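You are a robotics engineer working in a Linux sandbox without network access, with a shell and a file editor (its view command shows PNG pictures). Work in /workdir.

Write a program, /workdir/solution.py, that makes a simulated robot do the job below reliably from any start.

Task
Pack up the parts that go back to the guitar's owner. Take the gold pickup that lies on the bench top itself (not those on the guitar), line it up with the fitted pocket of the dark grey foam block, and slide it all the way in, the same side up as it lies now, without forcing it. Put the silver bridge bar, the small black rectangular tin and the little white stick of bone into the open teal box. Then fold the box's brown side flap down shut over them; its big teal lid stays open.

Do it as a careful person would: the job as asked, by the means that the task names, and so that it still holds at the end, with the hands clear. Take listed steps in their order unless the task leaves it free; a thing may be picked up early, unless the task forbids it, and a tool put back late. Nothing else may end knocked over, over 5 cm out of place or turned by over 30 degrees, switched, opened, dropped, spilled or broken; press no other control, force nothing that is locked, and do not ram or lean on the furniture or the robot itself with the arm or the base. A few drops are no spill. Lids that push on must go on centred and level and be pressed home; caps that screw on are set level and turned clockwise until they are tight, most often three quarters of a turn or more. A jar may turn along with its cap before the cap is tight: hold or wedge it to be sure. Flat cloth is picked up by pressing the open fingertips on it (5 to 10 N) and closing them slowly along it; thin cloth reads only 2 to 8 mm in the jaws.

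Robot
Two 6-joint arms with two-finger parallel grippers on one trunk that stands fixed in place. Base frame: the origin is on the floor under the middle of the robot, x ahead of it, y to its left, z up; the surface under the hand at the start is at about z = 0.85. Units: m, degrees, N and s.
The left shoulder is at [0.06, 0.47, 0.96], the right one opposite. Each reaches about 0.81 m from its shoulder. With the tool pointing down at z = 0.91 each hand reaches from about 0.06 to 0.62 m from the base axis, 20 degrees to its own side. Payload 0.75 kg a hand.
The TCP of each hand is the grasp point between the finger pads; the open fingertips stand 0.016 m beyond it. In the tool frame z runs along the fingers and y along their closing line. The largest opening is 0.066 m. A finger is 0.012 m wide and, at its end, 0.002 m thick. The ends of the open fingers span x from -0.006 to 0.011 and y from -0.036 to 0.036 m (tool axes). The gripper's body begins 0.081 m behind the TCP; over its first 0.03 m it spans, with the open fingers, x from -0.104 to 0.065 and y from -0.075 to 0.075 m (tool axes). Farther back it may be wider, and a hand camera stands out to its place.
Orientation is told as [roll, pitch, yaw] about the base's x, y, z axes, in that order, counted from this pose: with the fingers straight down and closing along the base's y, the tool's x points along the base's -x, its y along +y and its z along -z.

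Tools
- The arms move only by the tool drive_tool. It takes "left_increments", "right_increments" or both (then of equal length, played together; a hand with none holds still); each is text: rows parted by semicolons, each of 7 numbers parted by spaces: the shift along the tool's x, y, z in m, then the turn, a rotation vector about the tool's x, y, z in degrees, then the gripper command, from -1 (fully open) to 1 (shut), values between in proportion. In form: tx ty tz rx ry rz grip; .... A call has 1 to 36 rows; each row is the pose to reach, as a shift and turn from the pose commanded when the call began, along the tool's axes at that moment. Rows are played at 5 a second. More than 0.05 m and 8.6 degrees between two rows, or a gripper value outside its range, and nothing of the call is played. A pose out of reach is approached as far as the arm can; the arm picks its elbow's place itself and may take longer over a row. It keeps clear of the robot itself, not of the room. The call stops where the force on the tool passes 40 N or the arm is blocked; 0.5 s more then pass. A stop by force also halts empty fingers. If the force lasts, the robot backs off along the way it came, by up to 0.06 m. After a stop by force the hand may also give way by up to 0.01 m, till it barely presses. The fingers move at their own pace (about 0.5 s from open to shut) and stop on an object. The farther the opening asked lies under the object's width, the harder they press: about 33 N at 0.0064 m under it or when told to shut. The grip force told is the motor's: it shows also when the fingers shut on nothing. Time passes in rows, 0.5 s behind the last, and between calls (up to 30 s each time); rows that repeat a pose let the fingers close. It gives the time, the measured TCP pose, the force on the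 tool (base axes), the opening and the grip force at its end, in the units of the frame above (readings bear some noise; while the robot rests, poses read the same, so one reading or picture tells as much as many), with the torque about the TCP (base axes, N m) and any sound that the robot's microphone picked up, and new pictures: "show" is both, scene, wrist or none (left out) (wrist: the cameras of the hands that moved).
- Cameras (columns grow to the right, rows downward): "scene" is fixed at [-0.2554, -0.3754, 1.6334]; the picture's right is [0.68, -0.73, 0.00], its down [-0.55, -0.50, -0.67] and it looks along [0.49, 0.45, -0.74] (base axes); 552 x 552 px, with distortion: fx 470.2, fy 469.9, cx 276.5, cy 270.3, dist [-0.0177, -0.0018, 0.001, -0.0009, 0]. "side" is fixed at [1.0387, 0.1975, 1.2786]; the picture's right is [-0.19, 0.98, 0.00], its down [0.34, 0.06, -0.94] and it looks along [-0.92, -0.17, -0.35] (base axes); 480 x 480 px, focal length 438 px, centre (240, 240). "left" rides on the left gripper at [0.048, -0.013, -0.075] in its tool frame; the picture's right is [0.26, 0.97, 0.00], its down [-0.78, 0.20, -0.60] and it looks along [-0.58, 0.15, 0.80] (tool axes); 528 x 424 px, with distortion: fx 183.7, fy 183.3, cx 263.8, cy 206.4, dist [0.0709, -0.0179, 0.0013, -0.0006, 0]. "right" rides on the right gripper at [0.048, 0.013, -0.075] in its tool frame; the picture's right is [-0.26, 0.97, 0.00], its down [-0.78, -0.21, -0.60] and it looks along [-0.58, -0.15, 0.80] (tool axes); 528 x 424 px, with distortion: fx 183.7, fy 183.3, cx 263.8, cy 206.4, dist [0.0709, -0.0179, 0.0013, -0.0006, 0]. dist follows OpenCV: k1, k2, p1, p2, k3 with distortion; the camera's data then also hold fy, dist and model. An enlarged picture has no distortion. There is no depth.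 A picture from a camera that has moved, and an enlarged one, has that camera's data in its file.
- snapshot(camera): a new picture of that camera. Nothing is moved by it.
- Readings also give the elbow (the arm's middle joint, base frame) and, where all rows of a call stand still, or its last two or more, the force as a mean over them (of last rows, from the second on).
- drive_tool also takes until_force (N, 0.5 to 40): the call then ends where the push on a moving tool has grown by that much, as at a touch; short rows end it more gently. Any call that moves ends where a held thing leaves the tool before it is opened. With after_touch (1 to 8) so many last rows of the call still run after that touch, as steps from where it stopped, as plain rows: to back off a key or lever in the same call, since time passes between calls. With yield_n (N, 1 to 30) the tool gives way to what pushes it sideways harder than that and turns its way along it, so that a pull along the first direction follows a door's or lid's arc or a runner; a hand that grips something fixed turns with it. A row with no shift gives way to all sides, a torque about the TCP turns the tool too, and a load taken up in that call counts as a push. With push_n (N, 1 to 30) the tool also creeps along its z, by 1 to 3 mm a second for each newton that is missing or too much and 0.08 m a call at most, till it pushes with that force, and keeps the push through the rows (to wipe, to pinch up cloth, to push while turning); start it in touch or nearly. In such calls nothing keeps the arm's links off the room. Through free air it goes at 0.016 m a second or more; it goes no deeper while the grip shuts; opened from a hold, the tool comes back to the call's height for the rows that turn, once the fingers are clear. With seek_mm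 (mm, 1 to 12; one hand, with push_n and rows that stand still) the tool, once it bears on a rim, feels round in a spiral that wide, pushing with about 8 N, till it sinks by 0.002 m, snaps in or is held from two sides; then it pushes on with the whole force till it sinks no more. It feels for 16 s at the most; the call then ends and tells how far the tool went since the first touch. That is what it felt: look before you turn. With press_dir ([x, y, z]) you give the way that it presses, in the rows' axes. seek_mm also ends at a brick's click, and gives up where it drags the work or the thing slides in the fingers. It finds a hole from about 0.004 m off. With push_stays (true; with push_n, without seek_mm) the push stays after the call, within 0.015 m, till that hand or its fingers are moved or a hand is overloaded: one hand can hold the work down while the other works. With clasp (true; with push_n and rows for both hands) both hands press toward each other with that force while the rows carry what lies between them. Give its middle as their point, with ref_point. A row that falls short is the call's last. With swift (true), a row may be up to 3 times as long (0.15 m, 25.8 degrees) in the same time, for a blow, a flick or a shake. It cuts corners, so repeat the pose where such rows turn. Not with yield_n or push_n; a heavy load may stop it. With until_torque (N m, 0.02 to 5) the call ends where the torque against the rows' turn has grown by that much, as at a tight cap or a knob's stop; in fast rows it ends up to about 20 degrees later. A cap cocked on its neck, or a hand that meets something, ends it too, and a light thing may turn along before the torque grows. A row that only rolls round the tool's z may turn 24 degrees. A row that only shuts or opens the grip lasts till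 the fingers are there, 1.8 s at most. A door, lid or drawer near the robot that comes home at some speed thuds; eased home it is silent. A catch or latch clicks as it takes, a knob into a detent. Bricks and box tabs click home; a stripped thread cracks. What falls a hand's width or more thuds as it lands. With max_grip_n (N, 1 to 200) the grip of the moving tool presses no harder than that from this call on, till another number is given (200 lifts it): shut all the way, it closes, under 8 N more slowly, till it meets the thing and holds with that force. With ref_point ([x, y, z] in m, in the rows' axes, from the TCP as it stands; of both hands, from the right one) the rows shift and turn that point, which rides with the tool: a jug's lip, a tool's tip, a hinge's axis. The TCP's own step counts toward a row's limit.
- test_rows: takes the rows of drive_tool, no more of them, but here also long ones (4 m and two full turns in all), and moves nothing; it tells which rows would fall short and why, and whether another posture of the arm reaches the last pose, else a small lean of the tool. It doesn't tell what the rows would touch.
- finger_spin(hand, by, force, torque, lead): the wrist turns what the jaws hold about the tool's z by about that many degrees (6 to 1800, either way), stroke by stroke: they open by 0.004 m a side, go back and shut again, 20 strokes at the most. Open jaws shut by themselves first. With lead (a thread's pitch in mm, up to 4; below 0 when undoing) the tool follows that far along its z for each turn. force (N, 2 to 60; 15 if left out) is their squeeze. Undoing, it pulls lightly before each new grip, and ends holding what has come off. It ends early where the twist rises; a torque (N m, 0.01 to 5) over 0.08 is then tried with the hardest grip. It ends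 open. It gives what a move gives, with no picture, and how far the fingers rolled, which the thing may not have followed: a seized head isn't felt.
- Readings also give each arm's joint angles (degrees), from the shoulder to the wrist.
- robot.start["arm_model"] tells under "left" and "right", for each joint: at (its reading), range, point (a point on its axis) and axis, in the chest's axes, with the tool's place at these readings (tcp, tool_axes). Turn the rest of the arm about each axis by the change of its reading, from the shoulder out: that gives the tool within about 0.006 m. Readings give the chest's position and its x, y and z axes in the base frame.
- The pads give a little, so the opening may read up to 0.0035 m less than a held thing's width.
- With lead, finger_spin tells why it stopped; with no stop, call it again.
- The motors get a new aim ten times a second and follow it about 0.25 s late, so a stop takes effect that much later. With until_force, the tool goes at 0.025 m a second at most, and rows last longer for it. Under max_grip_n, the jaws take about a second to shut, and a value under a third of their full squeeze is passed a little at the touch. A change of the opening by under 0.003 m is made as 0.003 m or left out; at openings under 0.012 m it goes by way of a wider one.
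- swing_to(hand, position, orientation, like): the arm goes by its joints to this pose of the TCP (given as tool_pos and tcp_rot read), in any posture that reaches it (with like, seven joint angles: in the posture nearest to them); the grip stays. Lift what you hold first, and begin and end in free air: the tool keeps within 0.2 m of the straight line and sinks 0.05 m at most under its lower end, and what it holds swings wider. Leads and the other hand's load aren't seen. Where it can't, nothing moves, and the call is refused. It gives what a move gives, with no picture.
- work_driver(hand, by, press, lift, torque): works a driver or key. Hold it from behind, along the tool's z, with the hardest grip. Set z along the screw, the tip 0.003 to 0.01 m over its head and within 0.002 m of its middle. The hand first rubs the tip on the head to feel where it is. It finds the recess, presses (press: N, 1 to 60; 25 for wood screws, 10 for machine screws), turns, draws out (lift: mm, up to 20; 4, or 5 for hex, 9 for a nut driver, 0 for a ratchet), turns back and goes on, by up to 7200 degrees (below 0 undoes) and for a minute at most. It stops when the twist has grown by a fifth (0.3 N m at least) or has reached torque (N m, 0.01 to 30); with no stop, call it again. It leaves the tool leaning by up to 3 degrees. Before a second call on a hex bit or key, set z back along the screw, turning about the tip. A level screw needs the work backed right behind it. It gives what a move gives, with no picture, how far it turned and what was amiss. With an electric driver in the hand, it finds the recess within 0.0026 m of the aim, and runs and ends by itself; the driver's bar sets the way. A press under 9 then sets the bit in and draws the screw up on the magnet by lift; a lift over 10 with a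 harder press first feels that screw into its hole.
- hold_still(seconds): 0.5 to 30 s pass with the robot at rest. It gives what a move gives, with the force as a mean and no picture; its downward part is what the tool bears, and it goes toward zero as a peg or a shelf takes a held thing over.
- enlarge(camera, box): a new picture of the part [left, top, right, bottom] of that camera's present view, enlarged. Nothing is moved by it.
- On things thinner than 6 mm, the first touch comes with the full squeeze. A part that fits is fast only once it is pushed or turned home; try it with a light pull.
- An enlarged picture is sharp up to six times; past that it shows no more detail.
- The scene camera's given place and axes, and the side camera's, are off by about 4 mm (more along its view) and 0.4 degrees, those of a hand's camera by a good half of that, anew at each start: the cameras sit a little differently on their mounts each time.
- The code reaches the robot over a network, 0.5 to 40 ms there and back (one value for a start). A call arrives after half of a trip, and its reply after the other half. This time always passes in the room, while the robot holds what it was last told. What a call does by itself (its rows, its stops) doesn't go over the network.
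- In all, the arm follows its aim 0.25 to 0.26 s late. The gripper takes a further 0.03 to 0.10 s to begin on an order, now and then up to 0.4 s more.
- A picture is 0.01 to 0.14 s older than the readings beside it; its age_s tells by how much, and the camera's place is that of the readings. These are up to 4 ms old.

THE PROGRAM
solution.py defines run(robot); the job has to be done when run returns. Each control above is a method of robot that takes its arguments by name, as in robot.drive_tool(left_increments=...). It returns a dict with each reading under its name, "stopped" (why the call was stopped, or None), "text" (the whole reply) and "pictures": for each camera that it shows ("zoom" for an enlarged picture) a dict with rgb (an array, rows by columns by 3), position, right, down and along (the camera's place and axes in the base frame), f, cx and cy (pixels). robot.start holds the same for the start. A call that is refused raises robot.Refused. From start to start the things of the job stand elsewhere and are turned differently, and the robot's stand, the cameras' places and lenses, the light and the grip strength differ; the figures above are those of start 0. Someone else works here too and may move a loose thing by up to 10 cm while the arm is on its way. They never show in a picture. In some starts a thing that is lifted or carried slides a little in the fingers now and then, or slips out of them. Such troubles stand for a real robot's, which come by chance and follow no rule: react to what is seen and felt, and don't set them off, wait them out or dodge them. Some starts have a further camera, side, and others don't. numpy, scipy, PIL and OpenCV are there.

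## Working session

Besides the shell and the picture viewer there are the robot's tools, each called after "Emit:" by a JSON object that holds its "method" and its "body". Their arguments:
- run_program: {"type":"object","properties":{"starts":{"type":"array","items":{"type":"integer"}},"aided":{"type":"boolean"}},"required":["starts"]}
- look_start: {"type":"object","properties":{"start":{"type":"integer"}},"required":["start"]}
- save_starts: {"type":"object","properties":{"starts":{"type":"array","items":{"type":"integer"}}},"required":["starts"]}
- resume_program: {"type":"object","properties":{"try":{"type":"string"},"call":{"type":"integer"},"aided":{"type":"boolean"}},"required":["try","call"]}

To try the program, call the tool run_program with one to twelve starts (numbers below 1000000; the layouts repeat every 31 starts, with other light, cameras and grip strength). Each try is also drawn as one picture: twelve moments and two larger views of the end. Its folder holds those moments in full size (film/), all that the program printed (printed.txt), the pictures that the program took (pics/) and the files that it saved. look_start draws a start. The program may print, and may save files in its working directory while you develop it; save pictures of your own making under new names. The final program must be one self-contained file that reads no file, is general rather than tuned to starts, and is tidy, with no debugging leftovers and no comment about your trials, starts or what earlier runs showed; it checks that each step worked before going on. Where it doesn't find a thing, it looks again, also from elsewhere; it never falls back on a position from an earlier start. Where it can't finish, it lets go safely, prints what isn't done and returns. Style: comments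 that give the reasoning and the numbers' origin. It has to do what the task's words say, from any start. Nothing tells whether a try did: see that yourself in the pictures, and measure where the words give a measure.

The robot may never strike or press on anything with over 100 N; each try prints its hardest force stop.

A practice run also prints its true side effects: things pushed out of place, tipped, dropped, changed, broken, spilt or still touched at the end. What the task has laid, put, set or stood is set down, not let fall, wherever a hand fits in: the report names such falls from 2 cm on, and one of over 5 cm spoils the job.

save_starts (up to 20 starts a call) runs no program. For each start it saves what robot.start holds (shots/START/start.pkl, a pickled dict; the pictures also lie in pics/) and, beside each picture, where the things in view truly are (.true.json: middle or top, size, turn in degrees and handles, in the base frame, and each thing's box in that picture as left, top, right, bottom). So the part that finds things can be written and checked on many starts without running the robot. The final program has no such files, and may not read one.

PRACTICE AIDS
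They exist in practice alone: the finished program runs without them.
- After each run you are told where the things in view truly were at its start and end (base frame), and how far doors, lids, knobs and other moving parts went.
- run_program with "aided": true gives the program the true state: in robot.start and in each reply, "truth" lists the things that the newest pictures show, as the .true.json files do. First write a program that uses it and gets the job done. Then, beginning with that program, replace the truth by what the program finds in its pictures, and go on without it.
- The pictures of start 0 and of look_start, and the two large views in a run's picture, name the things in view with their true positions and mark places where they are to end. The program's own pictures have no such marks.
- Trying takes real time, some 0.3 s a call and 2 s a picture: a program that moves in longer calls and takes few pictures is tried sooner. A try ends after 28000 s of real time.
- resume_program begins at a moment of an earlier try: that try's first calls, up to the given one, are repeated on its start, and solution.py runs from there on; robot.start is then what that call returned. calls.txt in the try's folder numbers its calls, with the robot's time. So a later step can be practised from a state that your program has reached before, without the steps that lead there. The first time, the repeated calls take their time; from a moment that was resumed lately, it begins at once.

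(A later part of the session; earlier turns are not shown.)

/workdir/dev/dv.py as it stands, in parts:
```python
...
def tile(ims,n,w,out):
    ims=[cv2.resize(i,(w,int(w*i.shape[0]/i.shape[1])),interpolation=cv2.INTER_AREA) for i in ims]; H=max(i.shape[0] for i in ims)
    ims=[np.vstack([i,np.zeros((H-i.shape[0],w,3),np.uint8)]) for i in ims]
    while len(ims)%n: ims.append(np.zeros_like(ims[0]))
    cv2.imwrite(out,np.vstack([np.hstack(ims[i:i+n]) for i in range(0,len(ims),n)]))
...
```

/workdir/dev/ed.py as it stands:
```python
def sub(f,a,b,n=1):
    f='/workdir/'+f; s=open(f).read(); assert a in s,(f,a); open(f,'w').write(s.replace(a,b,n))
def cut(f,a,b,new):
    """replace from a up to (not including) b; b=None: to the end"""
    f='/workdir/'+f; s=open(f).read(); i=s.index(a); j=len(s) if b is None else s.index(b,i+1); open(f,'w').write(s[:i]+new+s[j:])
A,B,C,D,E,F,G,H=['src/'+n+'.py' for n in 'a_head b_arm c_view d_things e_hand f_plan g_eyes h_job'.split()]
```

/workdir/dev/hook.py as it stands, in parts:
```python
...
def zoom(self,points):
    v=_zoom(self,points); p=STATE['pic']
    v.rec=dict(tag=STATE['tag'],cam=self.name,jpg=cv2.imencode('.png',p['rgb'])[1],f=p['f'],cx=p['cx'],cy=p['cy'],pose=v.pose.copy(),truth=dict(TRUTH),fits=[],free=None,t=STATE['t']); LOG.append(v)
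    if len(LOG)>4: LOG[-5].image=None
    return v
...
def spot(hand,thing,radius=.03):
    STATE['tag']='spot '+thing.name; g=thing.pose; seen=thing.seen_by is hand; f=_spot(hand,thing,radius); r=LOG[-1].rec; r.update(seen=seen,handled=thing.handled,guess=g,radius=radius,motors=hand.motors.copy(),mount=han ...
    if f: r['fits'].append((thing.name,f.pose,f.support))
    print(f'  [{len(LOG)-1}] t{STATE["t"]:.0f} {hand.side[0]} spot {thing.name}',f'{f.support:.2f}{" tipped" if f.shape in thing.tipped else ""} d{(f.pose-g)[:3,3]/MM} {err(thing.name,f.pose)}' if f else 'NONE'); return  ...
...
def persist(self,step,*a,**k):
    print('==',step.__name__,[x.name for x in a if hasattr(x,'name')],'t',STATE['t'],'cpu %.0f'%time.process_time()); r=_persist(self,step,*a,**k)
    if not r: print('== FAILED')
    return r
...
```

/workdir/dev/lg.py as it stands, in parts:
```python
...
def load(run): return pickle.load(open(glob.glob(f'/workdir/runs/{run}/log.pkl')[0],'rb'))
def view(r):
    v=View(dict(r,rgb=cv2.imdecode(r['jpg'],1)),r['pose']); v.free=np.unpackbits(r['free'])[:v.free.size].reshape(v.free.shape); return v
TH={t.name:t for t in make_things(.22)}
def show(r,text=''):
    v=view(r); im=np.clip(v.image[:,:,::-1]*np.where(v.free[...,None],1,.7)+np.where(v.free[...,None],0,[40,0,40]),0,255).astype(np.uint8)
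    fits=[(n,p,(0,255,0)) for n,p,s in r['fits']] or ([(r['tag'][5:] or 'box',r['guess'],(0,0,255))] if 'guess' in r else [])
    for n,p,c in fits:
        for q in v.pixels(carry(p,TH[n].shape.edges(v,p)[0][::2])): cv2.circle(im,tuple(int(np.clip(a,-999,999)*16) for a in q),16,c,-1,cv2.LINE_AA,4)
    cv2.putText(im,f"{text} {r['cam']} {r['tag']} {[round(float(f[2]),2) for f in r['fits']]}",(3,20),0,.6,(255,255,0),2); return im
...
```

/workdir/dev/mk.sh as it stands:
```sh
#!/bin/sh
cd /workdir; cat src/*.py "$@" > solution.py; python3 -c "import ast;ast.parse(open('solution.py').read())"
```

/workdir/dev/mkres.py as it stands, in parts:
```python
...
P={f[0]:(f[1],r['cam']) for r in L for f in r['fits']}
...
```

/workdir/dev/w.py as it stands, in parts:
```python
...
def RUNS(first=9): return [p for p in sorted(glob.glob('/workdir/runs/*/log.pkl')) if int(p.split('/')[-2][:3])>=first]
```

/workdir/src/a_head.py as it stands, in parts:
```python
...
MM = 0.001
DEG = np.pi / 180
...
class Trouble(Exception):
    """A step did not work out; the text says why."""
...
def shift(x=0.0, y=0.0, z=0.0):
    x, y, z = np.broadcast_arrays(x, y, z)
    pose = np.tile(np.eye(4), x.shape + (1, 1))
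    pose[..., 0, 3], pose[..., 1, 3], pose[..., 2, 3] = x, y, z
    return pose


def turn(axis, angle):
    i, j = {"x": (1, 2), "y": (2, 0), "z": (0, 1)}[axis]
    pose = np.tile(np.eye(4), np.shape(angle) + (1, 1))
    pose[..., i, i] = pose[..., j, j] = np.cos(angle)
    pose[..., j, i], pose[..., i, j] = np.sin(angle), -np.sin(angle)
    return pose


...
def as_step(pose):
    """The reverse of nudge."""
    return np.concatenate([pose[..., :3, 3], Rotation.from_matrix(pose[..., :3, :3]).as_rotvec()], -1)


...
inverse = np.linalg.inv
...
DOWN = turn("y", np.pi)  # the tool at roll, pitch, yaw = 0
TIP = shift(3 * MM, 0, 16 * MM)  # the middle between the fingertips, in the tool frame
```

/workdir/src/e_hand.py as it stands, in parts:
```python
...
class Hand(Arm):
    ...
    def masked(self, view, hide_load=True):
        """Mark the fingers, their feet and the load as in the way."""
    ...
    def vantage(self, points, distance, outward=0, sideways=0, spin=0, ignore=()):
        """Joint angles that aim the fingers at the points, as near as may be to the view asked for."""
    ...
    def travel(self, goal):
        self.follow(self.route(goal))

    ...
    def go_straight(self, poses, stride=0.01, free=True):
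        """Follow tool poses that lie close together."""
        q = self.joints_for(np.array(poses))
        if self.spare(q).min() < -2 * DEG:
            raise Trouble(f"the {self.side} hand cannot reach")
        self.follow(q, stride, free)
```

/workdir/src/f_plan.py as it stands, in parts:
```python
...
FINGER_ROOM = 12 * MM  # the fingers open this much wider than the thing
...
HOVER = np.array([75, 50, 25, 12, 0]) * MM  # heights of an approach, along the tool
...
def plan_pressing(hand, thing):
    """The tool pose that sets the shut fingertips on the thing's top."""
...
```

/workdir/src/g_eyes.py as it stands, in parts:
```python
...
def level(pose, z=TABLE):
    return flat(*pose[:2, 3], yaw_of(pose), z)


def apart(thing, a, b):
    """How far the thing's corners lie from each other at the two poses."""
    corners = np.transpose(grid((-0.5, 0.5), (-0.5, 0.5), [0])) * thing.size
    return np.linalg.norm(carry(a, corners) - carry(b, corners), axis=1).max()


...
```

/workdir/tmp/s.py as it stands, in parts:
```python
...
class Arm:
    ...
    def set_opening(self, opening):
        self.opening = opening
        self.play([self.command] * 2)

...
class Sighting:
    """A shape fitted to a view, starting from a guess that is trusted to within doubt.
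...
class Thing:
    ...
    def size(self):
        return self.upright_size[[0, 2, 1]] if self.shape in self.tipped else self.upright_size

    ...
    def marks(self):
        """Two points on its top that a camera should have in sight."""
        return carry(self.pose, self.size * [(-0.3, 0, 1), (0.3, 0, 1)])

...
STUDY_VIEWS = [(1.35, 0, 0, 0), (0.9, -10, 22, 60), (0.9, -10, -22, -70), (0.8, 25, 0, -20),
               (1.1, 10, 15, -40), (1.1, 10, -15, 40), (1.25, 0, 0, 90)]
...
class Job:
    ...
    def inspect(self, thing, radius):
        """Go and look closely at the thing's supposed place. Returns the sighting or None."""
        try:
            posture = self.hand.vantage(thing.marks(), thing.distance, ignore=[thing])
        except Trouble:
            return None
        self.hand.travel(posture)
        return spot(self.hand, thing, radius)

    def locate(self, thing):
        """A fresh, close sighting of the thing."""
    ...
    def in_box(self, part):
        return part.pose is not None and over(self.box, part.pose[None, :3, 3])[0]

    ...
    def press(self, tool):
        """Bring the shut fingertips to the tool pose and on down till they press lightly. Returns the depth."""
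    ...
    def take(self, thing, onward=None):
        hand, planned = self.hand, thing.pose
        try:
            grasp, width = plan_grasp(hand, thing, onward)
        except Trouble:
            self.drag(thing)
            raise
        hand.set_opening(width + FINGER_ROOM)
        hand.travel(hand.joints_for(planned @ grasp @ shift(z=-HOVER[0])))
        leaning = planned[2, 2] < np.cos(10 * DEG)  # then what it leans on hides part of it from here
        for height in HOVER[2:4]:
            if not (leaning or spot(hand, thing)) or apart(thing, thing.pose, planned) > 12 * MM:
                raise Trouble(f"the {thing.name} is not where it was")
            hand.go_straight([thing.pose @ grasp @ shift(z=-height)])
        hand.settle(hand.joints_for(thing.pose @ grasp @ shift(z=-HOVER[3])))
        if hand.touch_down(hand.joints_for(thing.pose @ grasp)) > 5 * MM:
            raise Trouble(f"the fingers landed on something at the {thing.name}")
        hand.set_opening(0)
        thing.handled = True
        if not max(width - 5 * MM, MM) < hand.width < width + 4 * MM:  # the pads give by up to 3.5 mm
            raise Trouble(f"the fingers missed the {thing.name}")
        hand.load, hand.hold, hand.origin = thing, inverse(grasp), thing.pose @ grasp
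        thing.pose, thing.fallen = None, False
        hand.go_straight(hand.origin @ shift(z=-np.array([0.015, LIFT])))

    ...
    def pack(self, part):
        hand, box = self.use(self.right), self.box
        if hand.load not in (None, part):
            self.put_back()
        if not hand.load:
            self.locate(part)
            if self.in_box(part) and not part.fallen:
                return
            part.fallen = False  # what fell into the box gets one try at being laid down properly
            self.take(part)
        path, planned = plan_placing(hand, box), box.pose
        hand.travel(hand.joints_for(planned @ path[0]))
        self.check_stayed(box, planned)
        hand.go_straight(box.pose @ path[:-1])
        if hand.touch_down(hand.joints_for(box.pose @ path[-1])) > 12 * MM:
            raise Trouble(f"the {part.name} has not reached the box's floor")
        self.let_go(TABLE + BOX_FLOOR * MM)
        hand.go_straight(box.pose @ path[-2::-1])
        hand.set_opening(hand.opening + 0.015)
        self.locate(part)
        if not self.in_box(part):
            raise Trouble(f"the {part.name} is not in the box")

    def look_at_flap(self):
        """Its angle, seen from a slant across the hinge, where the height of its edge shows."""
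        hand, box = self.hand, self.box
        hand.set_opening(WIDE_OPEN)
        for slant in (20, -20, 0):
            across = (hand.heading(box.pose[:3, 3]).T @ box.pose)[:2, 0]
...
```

```bash
cd /workdir && cat src/e_hand.py; cat dev/lg.py; cat dev/w.py | head -40
```

```text
# ----------------------------------------------------------------------------
# The hand: its bulk, its camera, and getting about without touching anything
# ----------------------------------------------------------------------------

# Sections of a finger in the tool frame, mm: z, x from, x to, thickness.
FINGER = np.array([(-78, -30, 27, 24), (-56, -30, 27, 24), (-19, -15, 18, 19), (16, -6, 11, 3)])


def finger_balls(opening):
    """Both fingers as balls: rows of x, y, z and radius."""
    z, share, side = grid([14.5, 12, 9, 5, 0, -6, -13, -21, -31, -43, -56, -70], np.linspace(0, 1, 4), (1, -1))
    low, high, thick = (np.interp(z, FINGER[:, 0], column) for column in FINGER.T[1:])
    return np.c_[low + thick / 2 + share * (high - low - thick), side * (opening / MM + thick) / 2,
                 z, thick / 2] * MM


def packed_balls(*spans):
    """Balls of 13 mm that fill a block, given by its ranges in mm."""
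    centres = grid(*(np.linspace(a + 10, b - 10, round((b - a - 20) / 15) + 1) for a, b in spans))
    return np.c_[np.transpose(centres), np.full(len(centres[0]), 13)] * MM


BODY = np.vstack([packed_balls((-46, 30), (-76, 76), (-112, -78)),  # the fingers' rail
                  packed_balls((-106, -30), (-28, 28), (-150, -79)),  # the bracket opposite the camera
                  packed_balls((25, 66), (-28, 28), (-100, -62)),  # the camera
                  [(0, 0, z, 0.045) for z in (-0.13, -0.16, -0.19, -0.22)]])  # the wrist
FOREARM = np.array([(0, 0, z, 0.04) for z in np.arange(0.1, 0.3, 0.03)])
CLUTTER_X, CLUTTER_TOP = 0.49, TABLE + 0.06  # the guitar and the tools that lie behind the work


def fingertip_shape():
    """The ends of the open fingers as the hand camera sees them."""
    faces, blanks = [], []
    for side in (1, -1):
        tip = np.array([(-1.25, 0, 16), (9.1, 0, 16), (9.1, 2, 16)])
        waist = np.array([(-13.3, 3.2, -19), (17.5, 3.5, -19), (15.05, 19, -19)])
        tip, waist, root = ((ring + (0, 33, 0)) * (1, side, 1) for ring in (tip, waist, 1.3 * waist - 0.3 * tip))
        faces += walls(tip, waist, DARK)[1:]
        blanks += walls(waist, root, DARK)[1:]
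    return Shape(faces, blanks, spacing=1.5)


def crowding(gap):
    """Cost of a clearance: nothing from 12 mm on, and ruled out at none."""
    return np.inf if gap <= 0 else max(0, 1 - gap / (12 * MM)) ** 2


class Hand(Arm):
    def __init__(self, robot, side, things):
        super().__init__(robot, side)
        self.things = things
        self.camera = Camera(robot, side)
        self.mount = inverse(self.read) @ self.camera.plain.pose
        self.calibrated = False
        # The thing in the fingers, its pose in the tool frame, and the tool's pose as it was taken.
        self.load, self.hold, self.origin = None, None, None

    def masked(self, view, hide_load=True):
        """Mark the fingers, their feet and the load as in the way."""
        view.free[:] = 1
        for side in (1, -1):
            rings = [[(x, side * (self.width / 2 / MM + y), z + 1) for x in (low, high) for y in (-1, thick)]
                     for z, low, high, thick in FINGER[1:]]
            foot = [(x, side * y, -52) for x in (-60, 20) for y in (self.width / 2 / MM, 80)]
            for part in (rings[0] + rings[1], rings[1] + rings[2], foot):
                view.hide(carry(self.pose, np.array(part) * MM))
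        if self.load and hide_load:
            view.hide(carry(self.pose @ self.hold, self.load.shape.points * 1.05))
        return view

    def look(self, points, hide_load=True):
        self.camera.plain.pose = self.pose @ self.mount
        return self.masked(self.camera.zoom(points), hide_load)

    def hide_arm(self, view):
        """Mark the arm as in the way of a fixed camera: its bright trim can pass for the bone."""
        forearm, tool = self.frames(self.q)
        joints = np.array([self.shoulder - (0, 0, 0.12), self.shoulder, forearm[:3, 3],
                           (tool @ shift(z=-self.links[2]))[:3, 3], (tool @ shift(z=-0.06))[:3, 3]])
        for ends in zip(joints, joints[1:]):
            view.hide(np.vstack([end + 0.035 * CORNERS for end in ends]))

    def faces(self, thing):
        """Whether most of the thing is in the camera's picture, and near."""
        view = self.masked_plain()
        near = np.linalg.norm((thing.pose - view.pose)[:3, 3]) < 0.35
        in_picture = view.shows(view.pixels(thing.outline())).mean() > 0.6
        return near and in_picture and self.sees(self.q, thing.marks(), [thing])

    def masked_plain(self):
        self.camera.plain.pose = self.pose @ self.mount
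        return self.masked(self.camera.plain)

    def sight_fingers(self):
        """Fit the open fingers, which tell how the camera really sits on the hand."""
        shape = fingertip_shape()
        self.camera.plain.pose = self.mount
        view = self.camera.zoom(shape.points * (1.3, 1.2, 1.3))
        return best_of(Sighting(view, shape, start, np.repeat([2.5 * MM, 1e-5], 3), 4 * MM)
                       for start in shift(*grid(*[(-3.5 * MM, 0, 3.5 * MM)] * 3)))

    def gap(self, centres, radii, ignore=(), wary=True):
        """Least distance from balls to the known things, less the doubt about their places."""
        solids = [(thing.pose @ frame, half, 2 if thing.seen_by is self else 10 if self.calibrated else 25)
                  for thing in self.things if thing.pose is not None and thing not in ignore
                  for frame, half in thing.solids]
        if not solids:
            return np.inf
        frames, halves, doubts = (np.array(part) for part in zip(*solids))
        frames = inverse(frames)
        local = frames[:, :3, :3] @ centres.reshape(-1, 3).T + frames[:, :3, 3:]
        outside = np.maximum(np.abs(local) - halves[..., None], 0)
        distance = np.sqrt((outside * outside).sum(1)) - wary * doubts[:, None] * MM
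        return (distance.min(0).reshape(centres.shape[:-1]) - radii).min()

    def clearance(self, q, opening=None, ignore=()):
        """Least room around fingers, load, hand and forearm over a stack of joint angles."""
        forearm, tool = self.frames(q)
        front = finger_balls(self.width if opening is None else opening)
        if self.load:
            points = carry(self.hold, self.load.shape.points[::4])
            front = np.vstack([front, np.c_[points, np.full(len(points), MM)]])
        body = np.concatenate([carry(tool, BODY[:, :3]), carry(forearm, FOREARM[:, :3])], 1)
        radii = np.r_[BODY[:, 3], FOREARM[:, 3]]
        ground = np.where(body[..., 0] + radii > CLUTTER_X, CLUTTER_TOP, TABLE + 0.01)
        return min((body[..., 2] - radii - ground).min(), self.gap(body, radii),
                   self.gap(carry(tool, front[:, :3]), front[:, 3], ignore))

    def sees(self, q, points, ignore=()):
        """Whether the box, the one tall thing, leaves the camera's sight of the points free."""
        eye = (self.pose_at(q) @ self.mount)[:3, 3]
        ray = np.linspace(points + 0.05 * (eye - points), eye, 60)
        return self.gap(ray, 0, [*ignore, *self.things[1:]], wary=False) > 2 * MM

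    def choose(self, paths, costs, extra_cost, purpose):
        """The cheapest of many tool paths that the arm can follow: its index and joint angles.

        Costs count in radians of lean. extra_cost(index, joint angles) is dear to
        work out, so it is asked only of paths that can still win.
        """
        batches = np.array_split(paths, len(paths) // 1000 + 1)  # to spare memory
        q = np.concatenate([self.joints_for(batch) for batch in batches])
        spare = self.spare(q).min(-1)
        costs = costs + 0.3 * np.clip(1 - spare / (15 * DEG), 0, 1) + 0.02 * np.abs(q[:, 0, 5] - self.q[5])
        best, least = None, np.inf
        for index in np.argsort(costs):
            if costs[index] >= least:
                break
            if spare[index] > 0:
                total = costs[index] + extra_cost(index, q[index])
                if total < least:
                    best, least = index, total
        if best is None:
            raise Trouble(f"the {self.side} hand has no room to {purpose}")
        return best, q[best]

    def heading(self, point):
        """A turn about z that makes x point from the shoulder toward the point."""
        return turn("z", np.arctan2(*(point - self.shoulder)[1::-1]))

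    def vantage(self, points, distance, outward=0, sideways=0, spin=0, ignore=()):
        """Joint angles that aim the fingers at the points, as near as may be to the view asked for."""
        point = points.mean(0)
        leans = np.arange(-40, 51, 10)
        far, out, side, spun = grid((1, 1.3, 1.7), leans, leans[:-1], np.arange(-150, 151, 30))
        poses = (shift(*point) @ self.heading(point) @ turn("y", -out * DEG) @ turn("x", side * DEG)
                 @ turn("z", spun * DEG) @ DOWN @ shift(z=-far * distance))
        costs = 0.7 * (far - 1) + (np.hypot(out - outward, side - sideways) + 0.15 * np.abs(spun - spin)) * DEG

        def extra_cost(_, q):
            return crowding(self.clearance(q) - 8 * MM) if self.sees(q[0], points, ignore) else np.inf

        return self.choose(poses[:, None], costs, extra_cost, "look")[1][0]

    def exits(self, q, height):
        """Postures at that height above and around q, leaning out as far as reach needs."""
        pose = self.pose_at(q)
        heading = self.heading(pose[:3, 3])
        leaned = heading @ turn("y", -np.arange(0, 50, 8) * DEG) @ heading.T @ shift(*-pose[:3, 3]) @ pose
        back = self.joints_for(pose @ shift(z=max(height - pose[2, 3], 0) / pose[2, 2]))
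        if self.spare(back) > 2 * DEG:
            yield 0, back
        for aside, way in [(0, 0), *zip(*grid((0.05, 0.11, 0.18), np.arange(8) * 45 * DEG))]:
            x, y = pose[:2, 3] + aside * np.array([np.cos(way), np.sin(way)])
            postures = self.joints_for(shift(x, y, max(height, pose[2, 3])) @ leaned)
            yield from ((aside, posture) for posture in postures[self.spare(postures) > 2 * DEG][:1])

    def route(self, goal):
        """The lowest way to goal that keeps 15 mm from things, or as much as its ends do."""
        ends = np.array([self.q, goal])
        room = min(15 * MM, self.clearance(ends) - 2 * MM)
        x, _, z = (self.pose_at(ends) @ TIP)[:, :3, 3].T
        low = z.min()
        # A load stays over the bare bench, where it can be taken up again should it slip.
        bare = self.things[0].zone[0] + (0.04, 0)
        near, far = (min(bare[0], x.min() - 0.01), max(bare[1], x.max() + 0.01)) if self.load else (-1, 1)

        def clear(a, b):
            steps = self.subdivide([a, b], 0.015)
            x, _, z = (self.pose_at(steps) @ TIP)[:, :3, 3].T
            return z.min() > low - 8 * MM and near < x.min() and x.max() < far and self.clearance(steps) >= room

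        if clear(*ends):
            return [goal]
        for height in np.arange(low + 0.035, TABLE + 0.34, 0.025):
            outs, ins = ([way for way in self.exits(end, height) if clear(end, way[1])] for end in ends)
            for (_, a), (_, b) in sorted(((a, b) for a in outs for b in ins), key=lambda p: p[0][0] + p[1][0]):
                if clear(a, b):
                    return [a, b, goal]
        raise Trouble(f"the {self.side} hand finds no free way")

    def travel(self, goal):
        self.follow(self.route(goal))

    def draw_back(self, distance):
        """Leave along the fingers or straight up, whichever is freer; stop short under an overhang."""
        ways, choices = np.linspace(0.3, 1, 5) * distance, []
        for q in self.joints_for(np.array([self.pose @ shift(z=-ways), shift(z=ways) @ self.pose])):
            for k, way in enumerate(ways):
                room = min(8 * MM, self.clearance(q[k:k + 1]), self.clearance(q[:k + 1], ignore=self.things))
                choices.append((room + 0.05 * way + min(self.spare(q[k]), 0), q[k]))
        self.follow([max(choices, key=lambda choice: choice[0])[1]], 0.012)

    def go_straight(self, poses, stride=0.01, free=True):
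        """Follow tool poses that lie close together."""
        q = self.joints_for(np.array(poses))
        if self.spare(q).min() < -2 * DEG:
            raise Trouble(f"the {self.side} hand cannot reach")
        self.follow(q, stride, free)
from w import *
def load(run): return pickle.load(open(glob.glob(f'/workdir/runs/{run}/log.pkl')[0],'rb'))
def view(r):
    v=View(dict(r,rgb=cv2.imdecode(r['jpg'],1)),r['pose']); v.free=np.unpackbits(r['free'])[:v.free.size].reshape(v.free.shape); return v
TH={t.name:t for t in make_things(.22)}
def show(r,text=''):
    v=view(r); im=np.clip(v.image[:,:,::-1]*np.where(v.free[...,None],1,.7)+np.where(v.free[...,None],0,[40,0,40]),0,255).astype(np.uint8)
    fits=[(n,p,(0,255,0)) for n,p,s in r['fits']] or ([(r['tag'][5:] or 'box',r['guess'],(0,0,255))] if 'guess' in r else [])
    for n,p,c in fits:
        for q in v.pixels(carry(p,TH[n].shape.edges(v,p)[0][::2])): cv2.circle(im,tuple(int(np.clip(a,-999,999)*16) for a in q),16,c,-1,cv2.LINE_AA,4)
    cv2.putText(im,f"{text} {r['cam']} {r['tag']} {[round(float(f[2]),2) for f in r['fits']]}",(3,20),0,.6,(255,255,0),2); return im
if __name__=='__main__':
    ims=[]
    for a in sys.argv[3:]:
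        if '_' in a: L=load(a)
        else:
            for i in (range(int(a.split('-')[0]),int(a.split('-')[1])+1) if '-' in a else [int(a)]): ims.append(show(L[i],str(i)))
    tile(ims,int(sys.argv[1]),int(sys.argv[2]),'/workdir/tmp/a.png')
from dv import *
exec(src('d','e'))
NAMES={'box':'pickup box','foam block':'foam tray pocket','pickup':'new neck pickup','bridge':'nickel guitar bridge','tin':'pick tin','bone':'bone nut blank'}
def truth(st):
    out={}
    for f in glob.glob(f'/workdir/shots/{st}/pics/*.true.json'):
        t=json.load(open(f)); t=t if isinstance(t,list) else t['things']
        for x in t:
            for k,n in NAMES.items():
                if x['name']==n: out[k]=flat(*(x.get('centre') or x['top'])[:2],x['yaw']*DEG)
    return out
def start(st):
    class R: start=pickle.load(open(f'/workdir/shots/{st}/start.pkl','rb'))
    return R
def RUNS(first=9): return [p for p in sorted(glob.glob('/workdir/runs/*/log.pkl')) if int(p.split('/')[-2][:3])>=first]
```

```bash
cd /workdir && cat > dev/lidt.py <<'E'
from lg import *
rows=[]
for p in RUNS(20):
    run=p.split('/')[-2]
    try: L=load(run)
    except Exception: continue
    for i,r in enumerate(L):
        if r['tag']=='spot tin' and r['fits'] and r.get('handled') and r.get('calibrated'):
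            v=view(r); g=level(r['fits'][0][1],r['fits'][0][1][2,3])
            f=Sighting(v,TH['tin'].shape,g,np.array([3*MM,3*MM,3*MM,12*DEG,2*DEG,3*DEG]),3*MM)
            a=as_step(inverse(g)@f.pose)
            rows.append((abs(a[3]/DEG),run,i,round(a[4]/DEG,1),round(f.support,2),round(r['fits'][0][2],2),round(np.sqrt(f.covariance[3,3])/DEG,1)))
rows.sort(reverse=True)
print(len(rows))
for r in rows[:14]: print(r)
print([r for r in rows if r[1] in('022_start105','033_start129')])
print(np.percentile([r[0] for r in rows],[50,75,90]))
E
OMP_NUM_THREADS=1 python3 dev/lidt.py; python3 dev/lg.py 4 400 022_start105 50 51 52 60
```

```text
Traceback (most recent call last):
  File "/workdir/dev/lidt.py", line 9, in <module>
    v=view(r); g=level(r['fits'][0][1],r['fits'][0][1][2,3])
                 ^^^^^
NameError: name 'level' is not defined. Did you mean: 'eval'?
```

View /workdir/tmp/a.png

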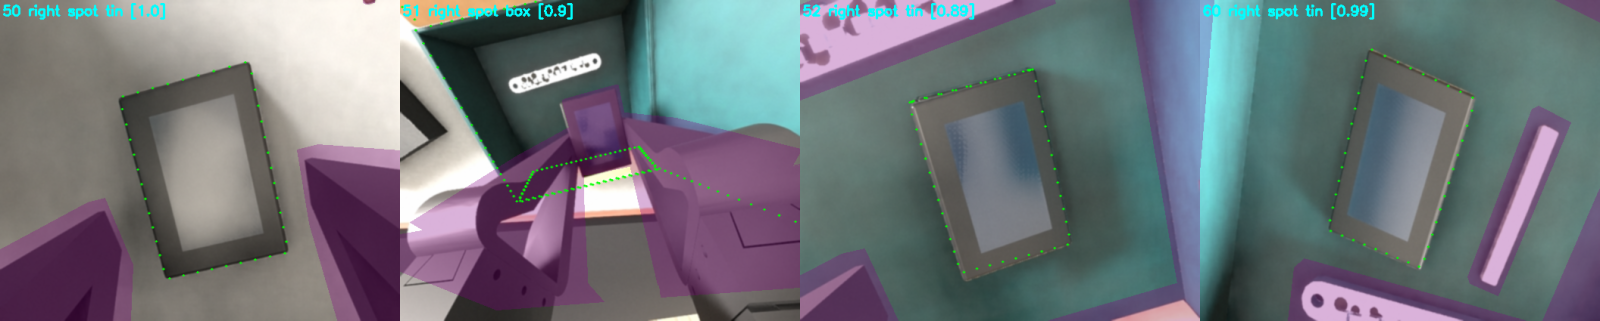

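```bash
cd /workdir && rm dev/lidt.py && cp -r src tmp/src_033 && cd dev && python3 - <<'E'
from ed import *
sub(H,'''        if not self.in_box(part):
            raise Trouble(f"the {part.name} is not in the box")
''','''        if not self.in_box(part):
            raise Trouble(f"the {part.name} is not in the box")
        if part.name == "tin":  # the pads pinch its overhanging lid, which lifts if the tin slides in them
            tool = plan_pressing(hand, part)
            self.press(tool)
            hand.go_straight(tool @ shift(z=-HOVER[2:0:-1]))
            hand.set_opening(part.size[1] + FINGER_ROOM)
''')
E
cd .. && awk '$2>264 && $2<280' runs/022_start105/calls.txt; cat > tmp/body.py <<'E'
hand=right; hand.opening=0; hand.load=tin; tin.pose=None
for t in (bridge,tin): t.handled=True
g=level(P['tin'][0]); grasp=shift(0,0,3.9*MM)@turn('z',np.pi)@turn('y',24*DEG)@DOWN@inverse(TIP)
hand.hold,hand.origin=inverse(grasp),g@grasp
job.persist(job.pack,tin); job.persist(job.pack,bone); job.persist(job.pack,tin)
E
python3 dev/mkres.py 022_start105 141 @tmp/body.py && dev/mk.sh dev/hook.py dev/res.py
```

```text
140 264.9 s drive_tool
141 264.9 s enlarge
142 267.3 s drive_tool
143 268.9 s drive_tool
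144 270.8 s drive_tool
145 273.2 s drive_tool
146 274.7 s drive_tool
147 274.7 s enlarge
```

Emit:
{"method": "resume_program", "body": {"try": "022_start105", "call": 141, "aided": true}}

```text
start 105: the program ran to its end; ended at 366 s after 60 calls; force stops 0; side effects: none; picture: runs/037_start105/film.png
truly, at the start (base frame, m): new neck pickup middle [0.266, 0.209, 0.865], turned 17.0 degrees; foam tray pocket top [0.362, 0.076, 0.854], turned 25.0 degrees; nickel guitar bridge middle [0.273, -0.31, 0.857], turned -113.0 degrees; pickup box top [0.374, -0.117, 0.853], turned -166.0 degrees; pick tin middle [0.403, -0.288, 0.854], turned -137.0 degrees; bone nut blank middle [0.451, -0.456, 0.854], turned 148.0 degrees; box flap middle [0.454, -0.097, 0.932], turned to 126.0 degrees (shut 0.0, open 170.0); foam tray middle [0.36, 0.079, 0.862], turned 25.0 degrees; box lid middle [0.398, -0.217, 0.974], turned to 118.2 degrees (shut 0.0, open 175.0); pickup box middle [0.374, -0.117, 0.878], turned -166.0 degrees; gold control knob middle [0.498, 0.122, 0.857], turned -90.0 degrees; pick tin lid middle [0.403, -0.288, 0.86], turned to -0.0 degrees (shut 0.0, open 120.0); gold control knob middle [0.502, -0.115, 0.857], turned -90.0 degrees; gold control knob middle [0.52, 0.16, 0.857], turned -90.0 degrees; guitar pick middle [0.496, -0.371, 0.851], turned 40.0 degrees; guitar pick middle [0.496, -0.3, 0.851], turned -80.0 degrees
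truly, at the end (base frame, m): new neck pickup middle [0.363, 0.08, 0.869], turned 25.0 degrees; foam tray pocket top [0.363, 0.079, 0.854], turned 25.0 degrees; nickel guitar bridge middle [0.403, -0.107, 0.86], turned 108.0 degrees; pickup box top [0.374, -0.116, 0.853], turned -166.0 degrees; pick tin middle [0.37, -0.149, 0.857], turned -169.0 degrees; bone nut blank middle [0.363, -0.106, 0.857], turned 13.0 degrees; box flap middle [0.455, -0.096, 0.932], turned to 126.1 degrees (shut 0.0, open 170.0); pickup box middle [0.374, -0.116, 0.878], turned -166.0 degrees; pick tin lid middle [0.37, -0.148, 0.863], turned to -0.0 degrees (shut 0.0, open 120.0); box lid middle [0.399, -0.216, 0.974], turned to 118.3 degrees (shut 0.0, open 175.0); gold control knob middle [0.502, -0.115, 0.857], turned -90.0 degrees; foam tray middle [0.36, 0.082, 0.862], turned 25.0 degrees; guitar pick middle [0.496, -0.3, 0.851], turned -80.0 degrees; gold control knob middle [0.498, 0.122, 0.857], turned -90.0 degrees; guitar pick middle [0.496, -0.371, 0.851], turned 40.0 degrees; gold control knob middle [0.52, 0.16, 0.857], turned -90.0 degrees
truly, parts that move: box flap turns from 0 (shut) to 170 (open) degrees: 126 at the start, 126 to 126.1 on the way, 126.1 at the end; box lid turns from 0 (shut) to 175 (open) degrees: 118.2 at the start, 118.2 to 118.3 on the way, 118.3 at the end; pick tin lid turns from 0 (shut) to 120 (open) degrees: -0 at the start, -0 to 17.2 on the way, -0 at the end; vibrato arm turns from 0 (shut) to 130 (open) degrees: 0 at the start, 0 to 0 on the way, 0 at the end
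== pack ['tin'] t 0 cpu 1
   truth moved tin [ 2. -5.] yaw -5 [0.918, 0.947] 24
  [0] t267 r spot box 0.90 d[0.  0.4 1.5] err [10.  -7.5  1.5] yaw -1.1
  touch miss [ 0.3 -0.3 -1.2] F [2.4, 1.3, 7.1]
   truth moved tin [-3. -3.] yaw 1 [0.853, 0.861] 0
  [1] t277 r spot tin 0.89 d[-1.8 -0.4 -1.6] err [ 7.5 -5.6  1.4] yaw -0.9
  grip 0.0
  touch miss [-1.  -1.3 -6.5] F [6.4, 11.7, 20.8]
== pack ['bone'] t 292.6 cpu 2
   truth pick tin lid -0.0
  [2] t305 r spot bone 0.61 d[-0.1 -0.1  0.1] err [ 3.5 -4.9  0.1] yaw -0.8
  [3] t309 r spot bone 0.97 d[0.3 0.9 0. ] err [ 3.8 -4.   0. ] yaw -0.7
  [4] t311 r spot bone NONE
Trouble: the bone is not where it was.
  [5] t315 r spot bone NONE
  [6] t317 r spot bone 0.59 d[-0.2 -0.7  0. ] err [ 3.7 -4.7  0. ] yaw -0.6
  [7] t321 r spot bone 0.98 d[ 0.2  0.6 -0.3] err [ 3.8 -4.1 -0.3] yaw -0.7
  [8] t324 r spot bone NONE
Trouble: the bone is not where it was.
  [9] t328 r spot bone 0.73 d[-0.  -0.2  0.4] err [ 3.8 -4.3  0.4] yaw -0.7
  [10] t331 r spot bone 0.99 d[ 0.1  0.1 -0.3] err [ 3.9 -4.2 -0.3] yaw -0.7
  [11] t333 r spot bone 0.97 d[-0.2 -0.2  1.2] err [ 3.7 -4.4  1.2] yaw -0.7
  touch miss [-1.3  0.6 -1.2] F [2.9, -0.2, 6.5]
  grip 4.1
   truth moved bone [-88. 347.] yaw -134 [0.919, 0.927] 1
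  [12] t354 r spot box 0.65 d[-0.7  1.7 -2.9] err [ 9.3 -5.8 -1.4] yaw -1.6
  touch miss [-1.2 -0.6 -3.5] F [1.2, 0.1, 15.9]
   truth moved bone [0. 3.] yaw -1 [0.853, 0.861] 0
  [13] t365 r spot bone 0.95 d[0.5 1.  0.9] err [ 7.7 -5.9  3.9] yaw -0.6
== pack ['tin'] t 365.4 cpu 12
  [14] t365 r spot tin 0.97 d[ 1.   0.5 -0.2] err [ 7.5 -5.1  2.8] yaw -1.3
END {'pu': ([0.854, 0.884], 0), 'fz': 0.854, 'box flap': 126.1, 'pick tin lid': -0.0, 'box lid': 118.3} t 365.4
```

```bash
cd /workdir && python3 dev/lg.py 4 400 037_start105 2 3 4 5 6 8 9 11; grep -c "spot bone NONE" runs/0[23]*/printed.txt | grep -v ":0"
```

```text
runs/022_start100/printed.txt:2
runs/022_start70/printed.txt:1
runs/029_start115/printed.txt:3
runs/033_start125/printed.txt:4
runs/037_start105/printed.txt:3
```

View /workdir/tmp/a.png

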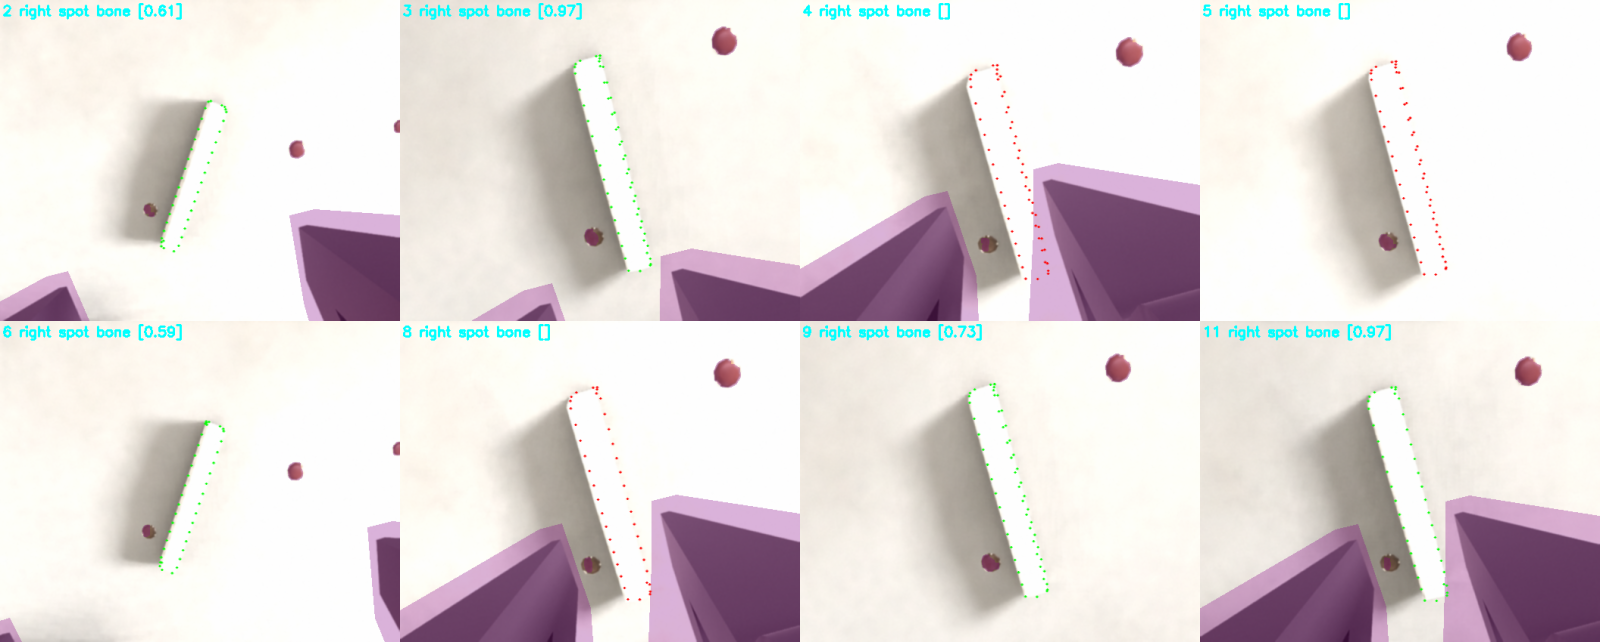

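```bash
cd /workdir && cat > dev/glare.py <<'E'
from lg import *
exec(src('g'))
out=[]
for p in RUNS(12):
    run=p.split('/')[-2]
    try: L=load(run)
    except Exception: continue
    S=[]
    for i,r in enumerate(L):
        if r['tag']=='spot bone' and not r.get('handled') and 'bone' in r['truth']:
            g=r['guess']
            if np.linalg.norm((g-r['truth']['bone'])[:2,3])>.015: continue
            im=cv2.imdecode(r['jpg'],1); S.append((r['fits'][0][2] if r['fits'] else 0,(im.min(-1)>=250).mean(),np.median(im.min(-1))))
    if S: S=np.array(S); out.append((round(S[:,0].min(),2),round(np.median(S[:,0]),2),round(S[:,1].max(),2),S[:,2].max(),len(S),run))
out.sort()
print(len(out))
for o in out[:20]: print(*o)
print('brightest'); 
for o in sorted(out,key=lambda o:-o[3])[:12]: print(*o)
E
OMP_NUM_THREADS=1 python3 dev/glare.py
```

```text
66
0.0 0.67 0.66 254.0 10 037_start105
0.0 0.81 0.67 254.0 7 022_start70
0.0 0.85 0.23 240.0 39 017_start75
0.0 0.92 0.63 253.0 7 013_start5
0.0 0.98 0.52 250.0 8 022_start100
0.61 0.91 0.6 252.0 6 012_start4
0.71 0.92 0.02 173.0 6 022_start101
0.71 0.94 0.02 199.0 6 033_start127
0.71 0.95 0.02 194.0 6 014_start10
0.72 0.91 0.04 235.0 6 033_start124
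0.72 0.94 0.02 180.0 6 029_start110
0.73 0.94 0.21 241.0 5 022_start75
0.73 0.96 0.02 180.0 6 029_start118
0.75 0.93 0.03 183.0 6 013_start0
0.75 0.95 0.01 169.0 6 014_start16
0.76 0.88 0.42 245.0 8 017_start70
0.76 0.92 0.0 153.0 6 012_start3
0.76 0.93 0.01 198.0 5 022_start103
0.76 0.95 0.01 189.0 6 022_start106
0.76 0.96 0.12 225.0 6 033_start131
brightest
0.0 0.67 0.66 254.0 10 037_start105
0.0 0.81 0.67 254.0 7 022_start70
0.0 0.92 0.63 253.0 7 013_start5
0.61 0.91 0.6 252.0 6 012_start4
0.0 0.98 0.52 250.0 8 022_start100
0.83 0.91 0.5 250.0 6 014_start27
0.76 0.88 0.42 245.0 8 017_start70
0.73 0.94 0.21 241.0 5 022_start75
0.0 0.85 0.23 240.0 39 017_start75
0.91 0.96 0.23 237.0 6 022_start105
0.72 0.91 0.04 235.0 6 033_start124
0.88 0.92 0.22 235.0 6 015_start27
```

```bash
cd /workdir && cat > dev/glare2.py <<'E'
from lg import *
ims=[]
for run in ['022_start70','013_start5','012_start4','022_start100']:
    L=load(run); k=[i for i,r in enumerate(L) if r['tag']=='spot bone' and not r.get('handled')][:6]
    ims+=[show(L[i],run[-3:]+' '+str(i)) for i in k]
tile(ims,6,300,'/workdir/tmp/a.png')
E
OMP_NUM_THREADS=1 python3 dev/glare2.py
```

```text
(no output)
```

View /workdir/tmp/a.png

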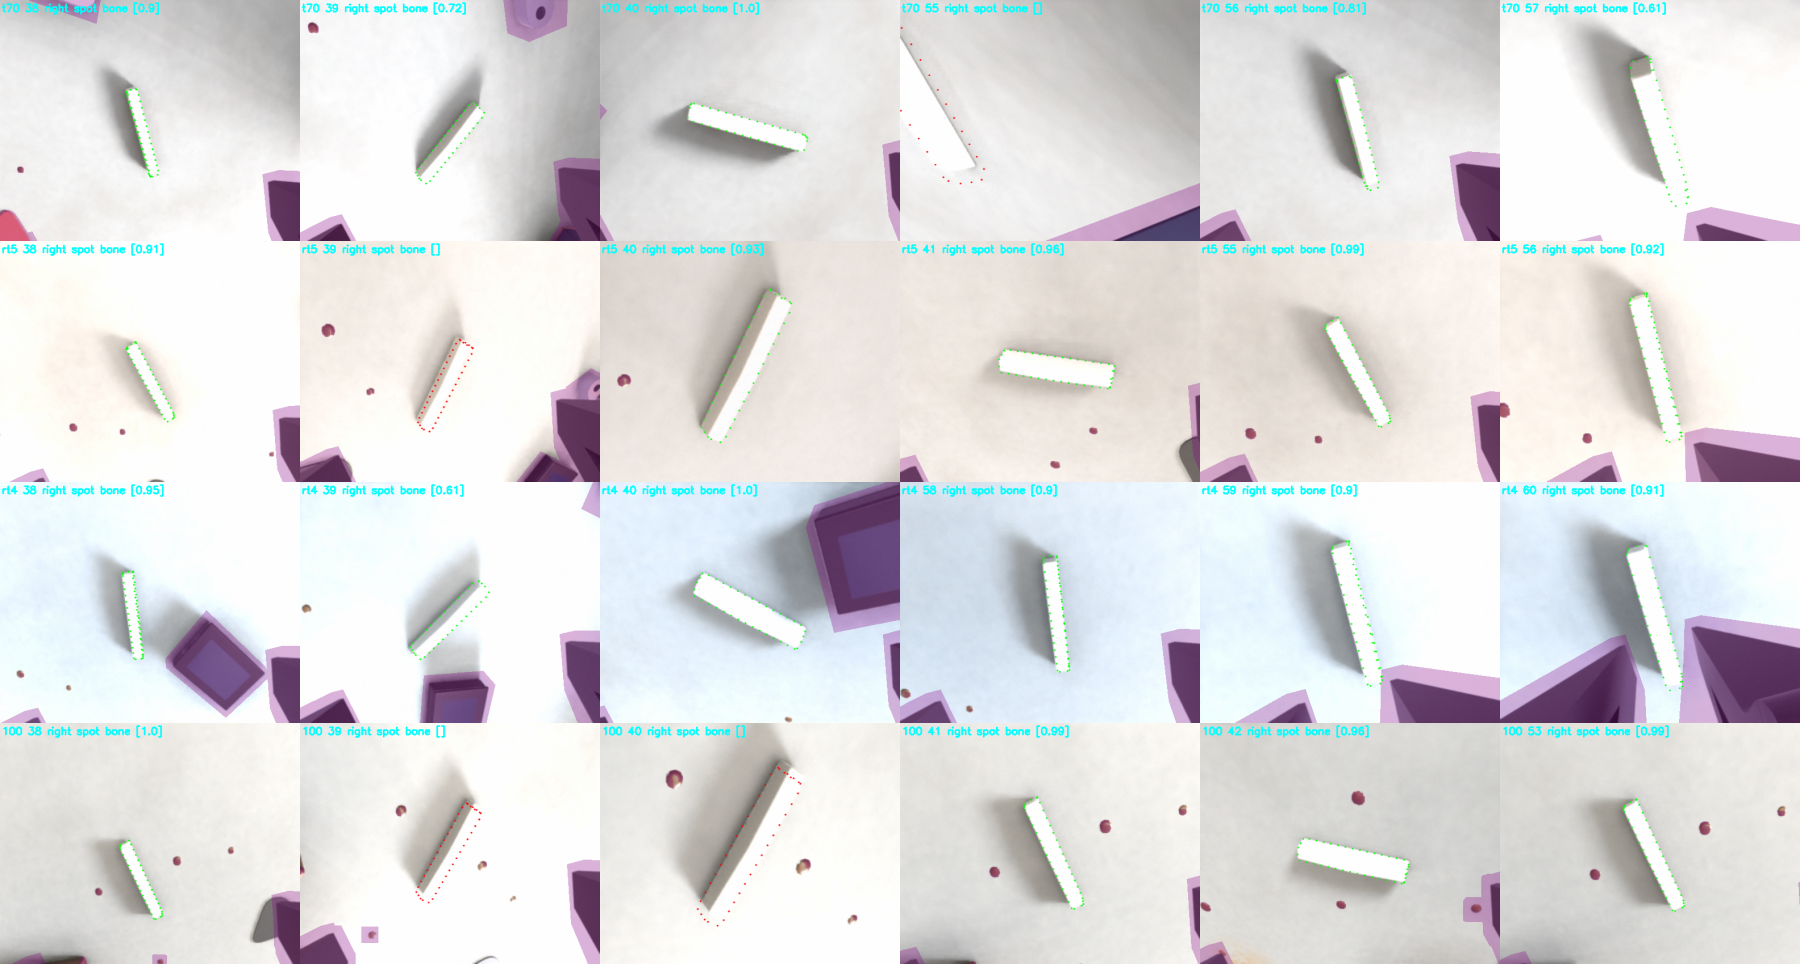

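```bash
cd /workdir/dev && python3 - <<'E'
from ed import *
sub(E,'''        self.calibrated = False
''','''        self.calibrated = False
        self.dazzled = False  # whether much of the last picture was blown out by the bench's glare
''')
sub(E,'''        return self.masked(self.camera.zoom(points), hide_load)
''','''        view = self.camera.zoom(points)
        self.dazzled = (view.image.min(-1) > 245).mean() > 0.25
        return self.masked(view, hide_load)
''')
sub(H,'''        try:
            posture = self.hand.vantage(thing.marks(), thing.distance, ignore=[thing])
        except Trouble:
            return None
        self.hand.travel(posture)
        return spot(self.hand, thing, radius)
''','''        for _, *angles in STUDY_VIEWS[:3]:
            try:
                posture = self.hand.vantage(thing.marks(), thing.distance, *angles, ignore=[thing])
            except Trouble:
                return None
            self.hand.travel(posture)
            fit = spot(self.hand, thing, radius)
            if fit or not (thing.small and self.hand.dazzled):  # glare swallows a light part, but not from all sides
                break
        return fit
''')
sub(H,'''            if not (leaning or spot(hand, thing)) or apart(thing, thing.pose, planned) > 12 * MM:
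''','''            gone = not leaning and not spot(hand, thing) and not (thing.small and hand.dazzled)
            if gone or apart(thing, thing.pose, planned) > 12 * MM:
''')
E
cd .. && grep -n "dazzled" src/*.py && awk 'length>118' src/*.py; python3 dev/mkres.py 022_start105 141 @tmp/body.py && dev/mk.sh dev/hook.py dev/res.py
```

```text
src/e_hand.py:57:        self.dazzled = False  # whether much of the last picture was blown out by the bench's glare
src/e_hand.py:77:        self.dazzled = (view.image.min(-1) > 245).mean() > 0.25
src/h_job.py:139:            if fit or not (thing.small and self.hand.dazzled):  # glare swallows a light part, but not from all sides
src/h_job.py:215:            gone = not leaning and not spot(hand, thing) and not (thing.small and hand.dazzled)
```

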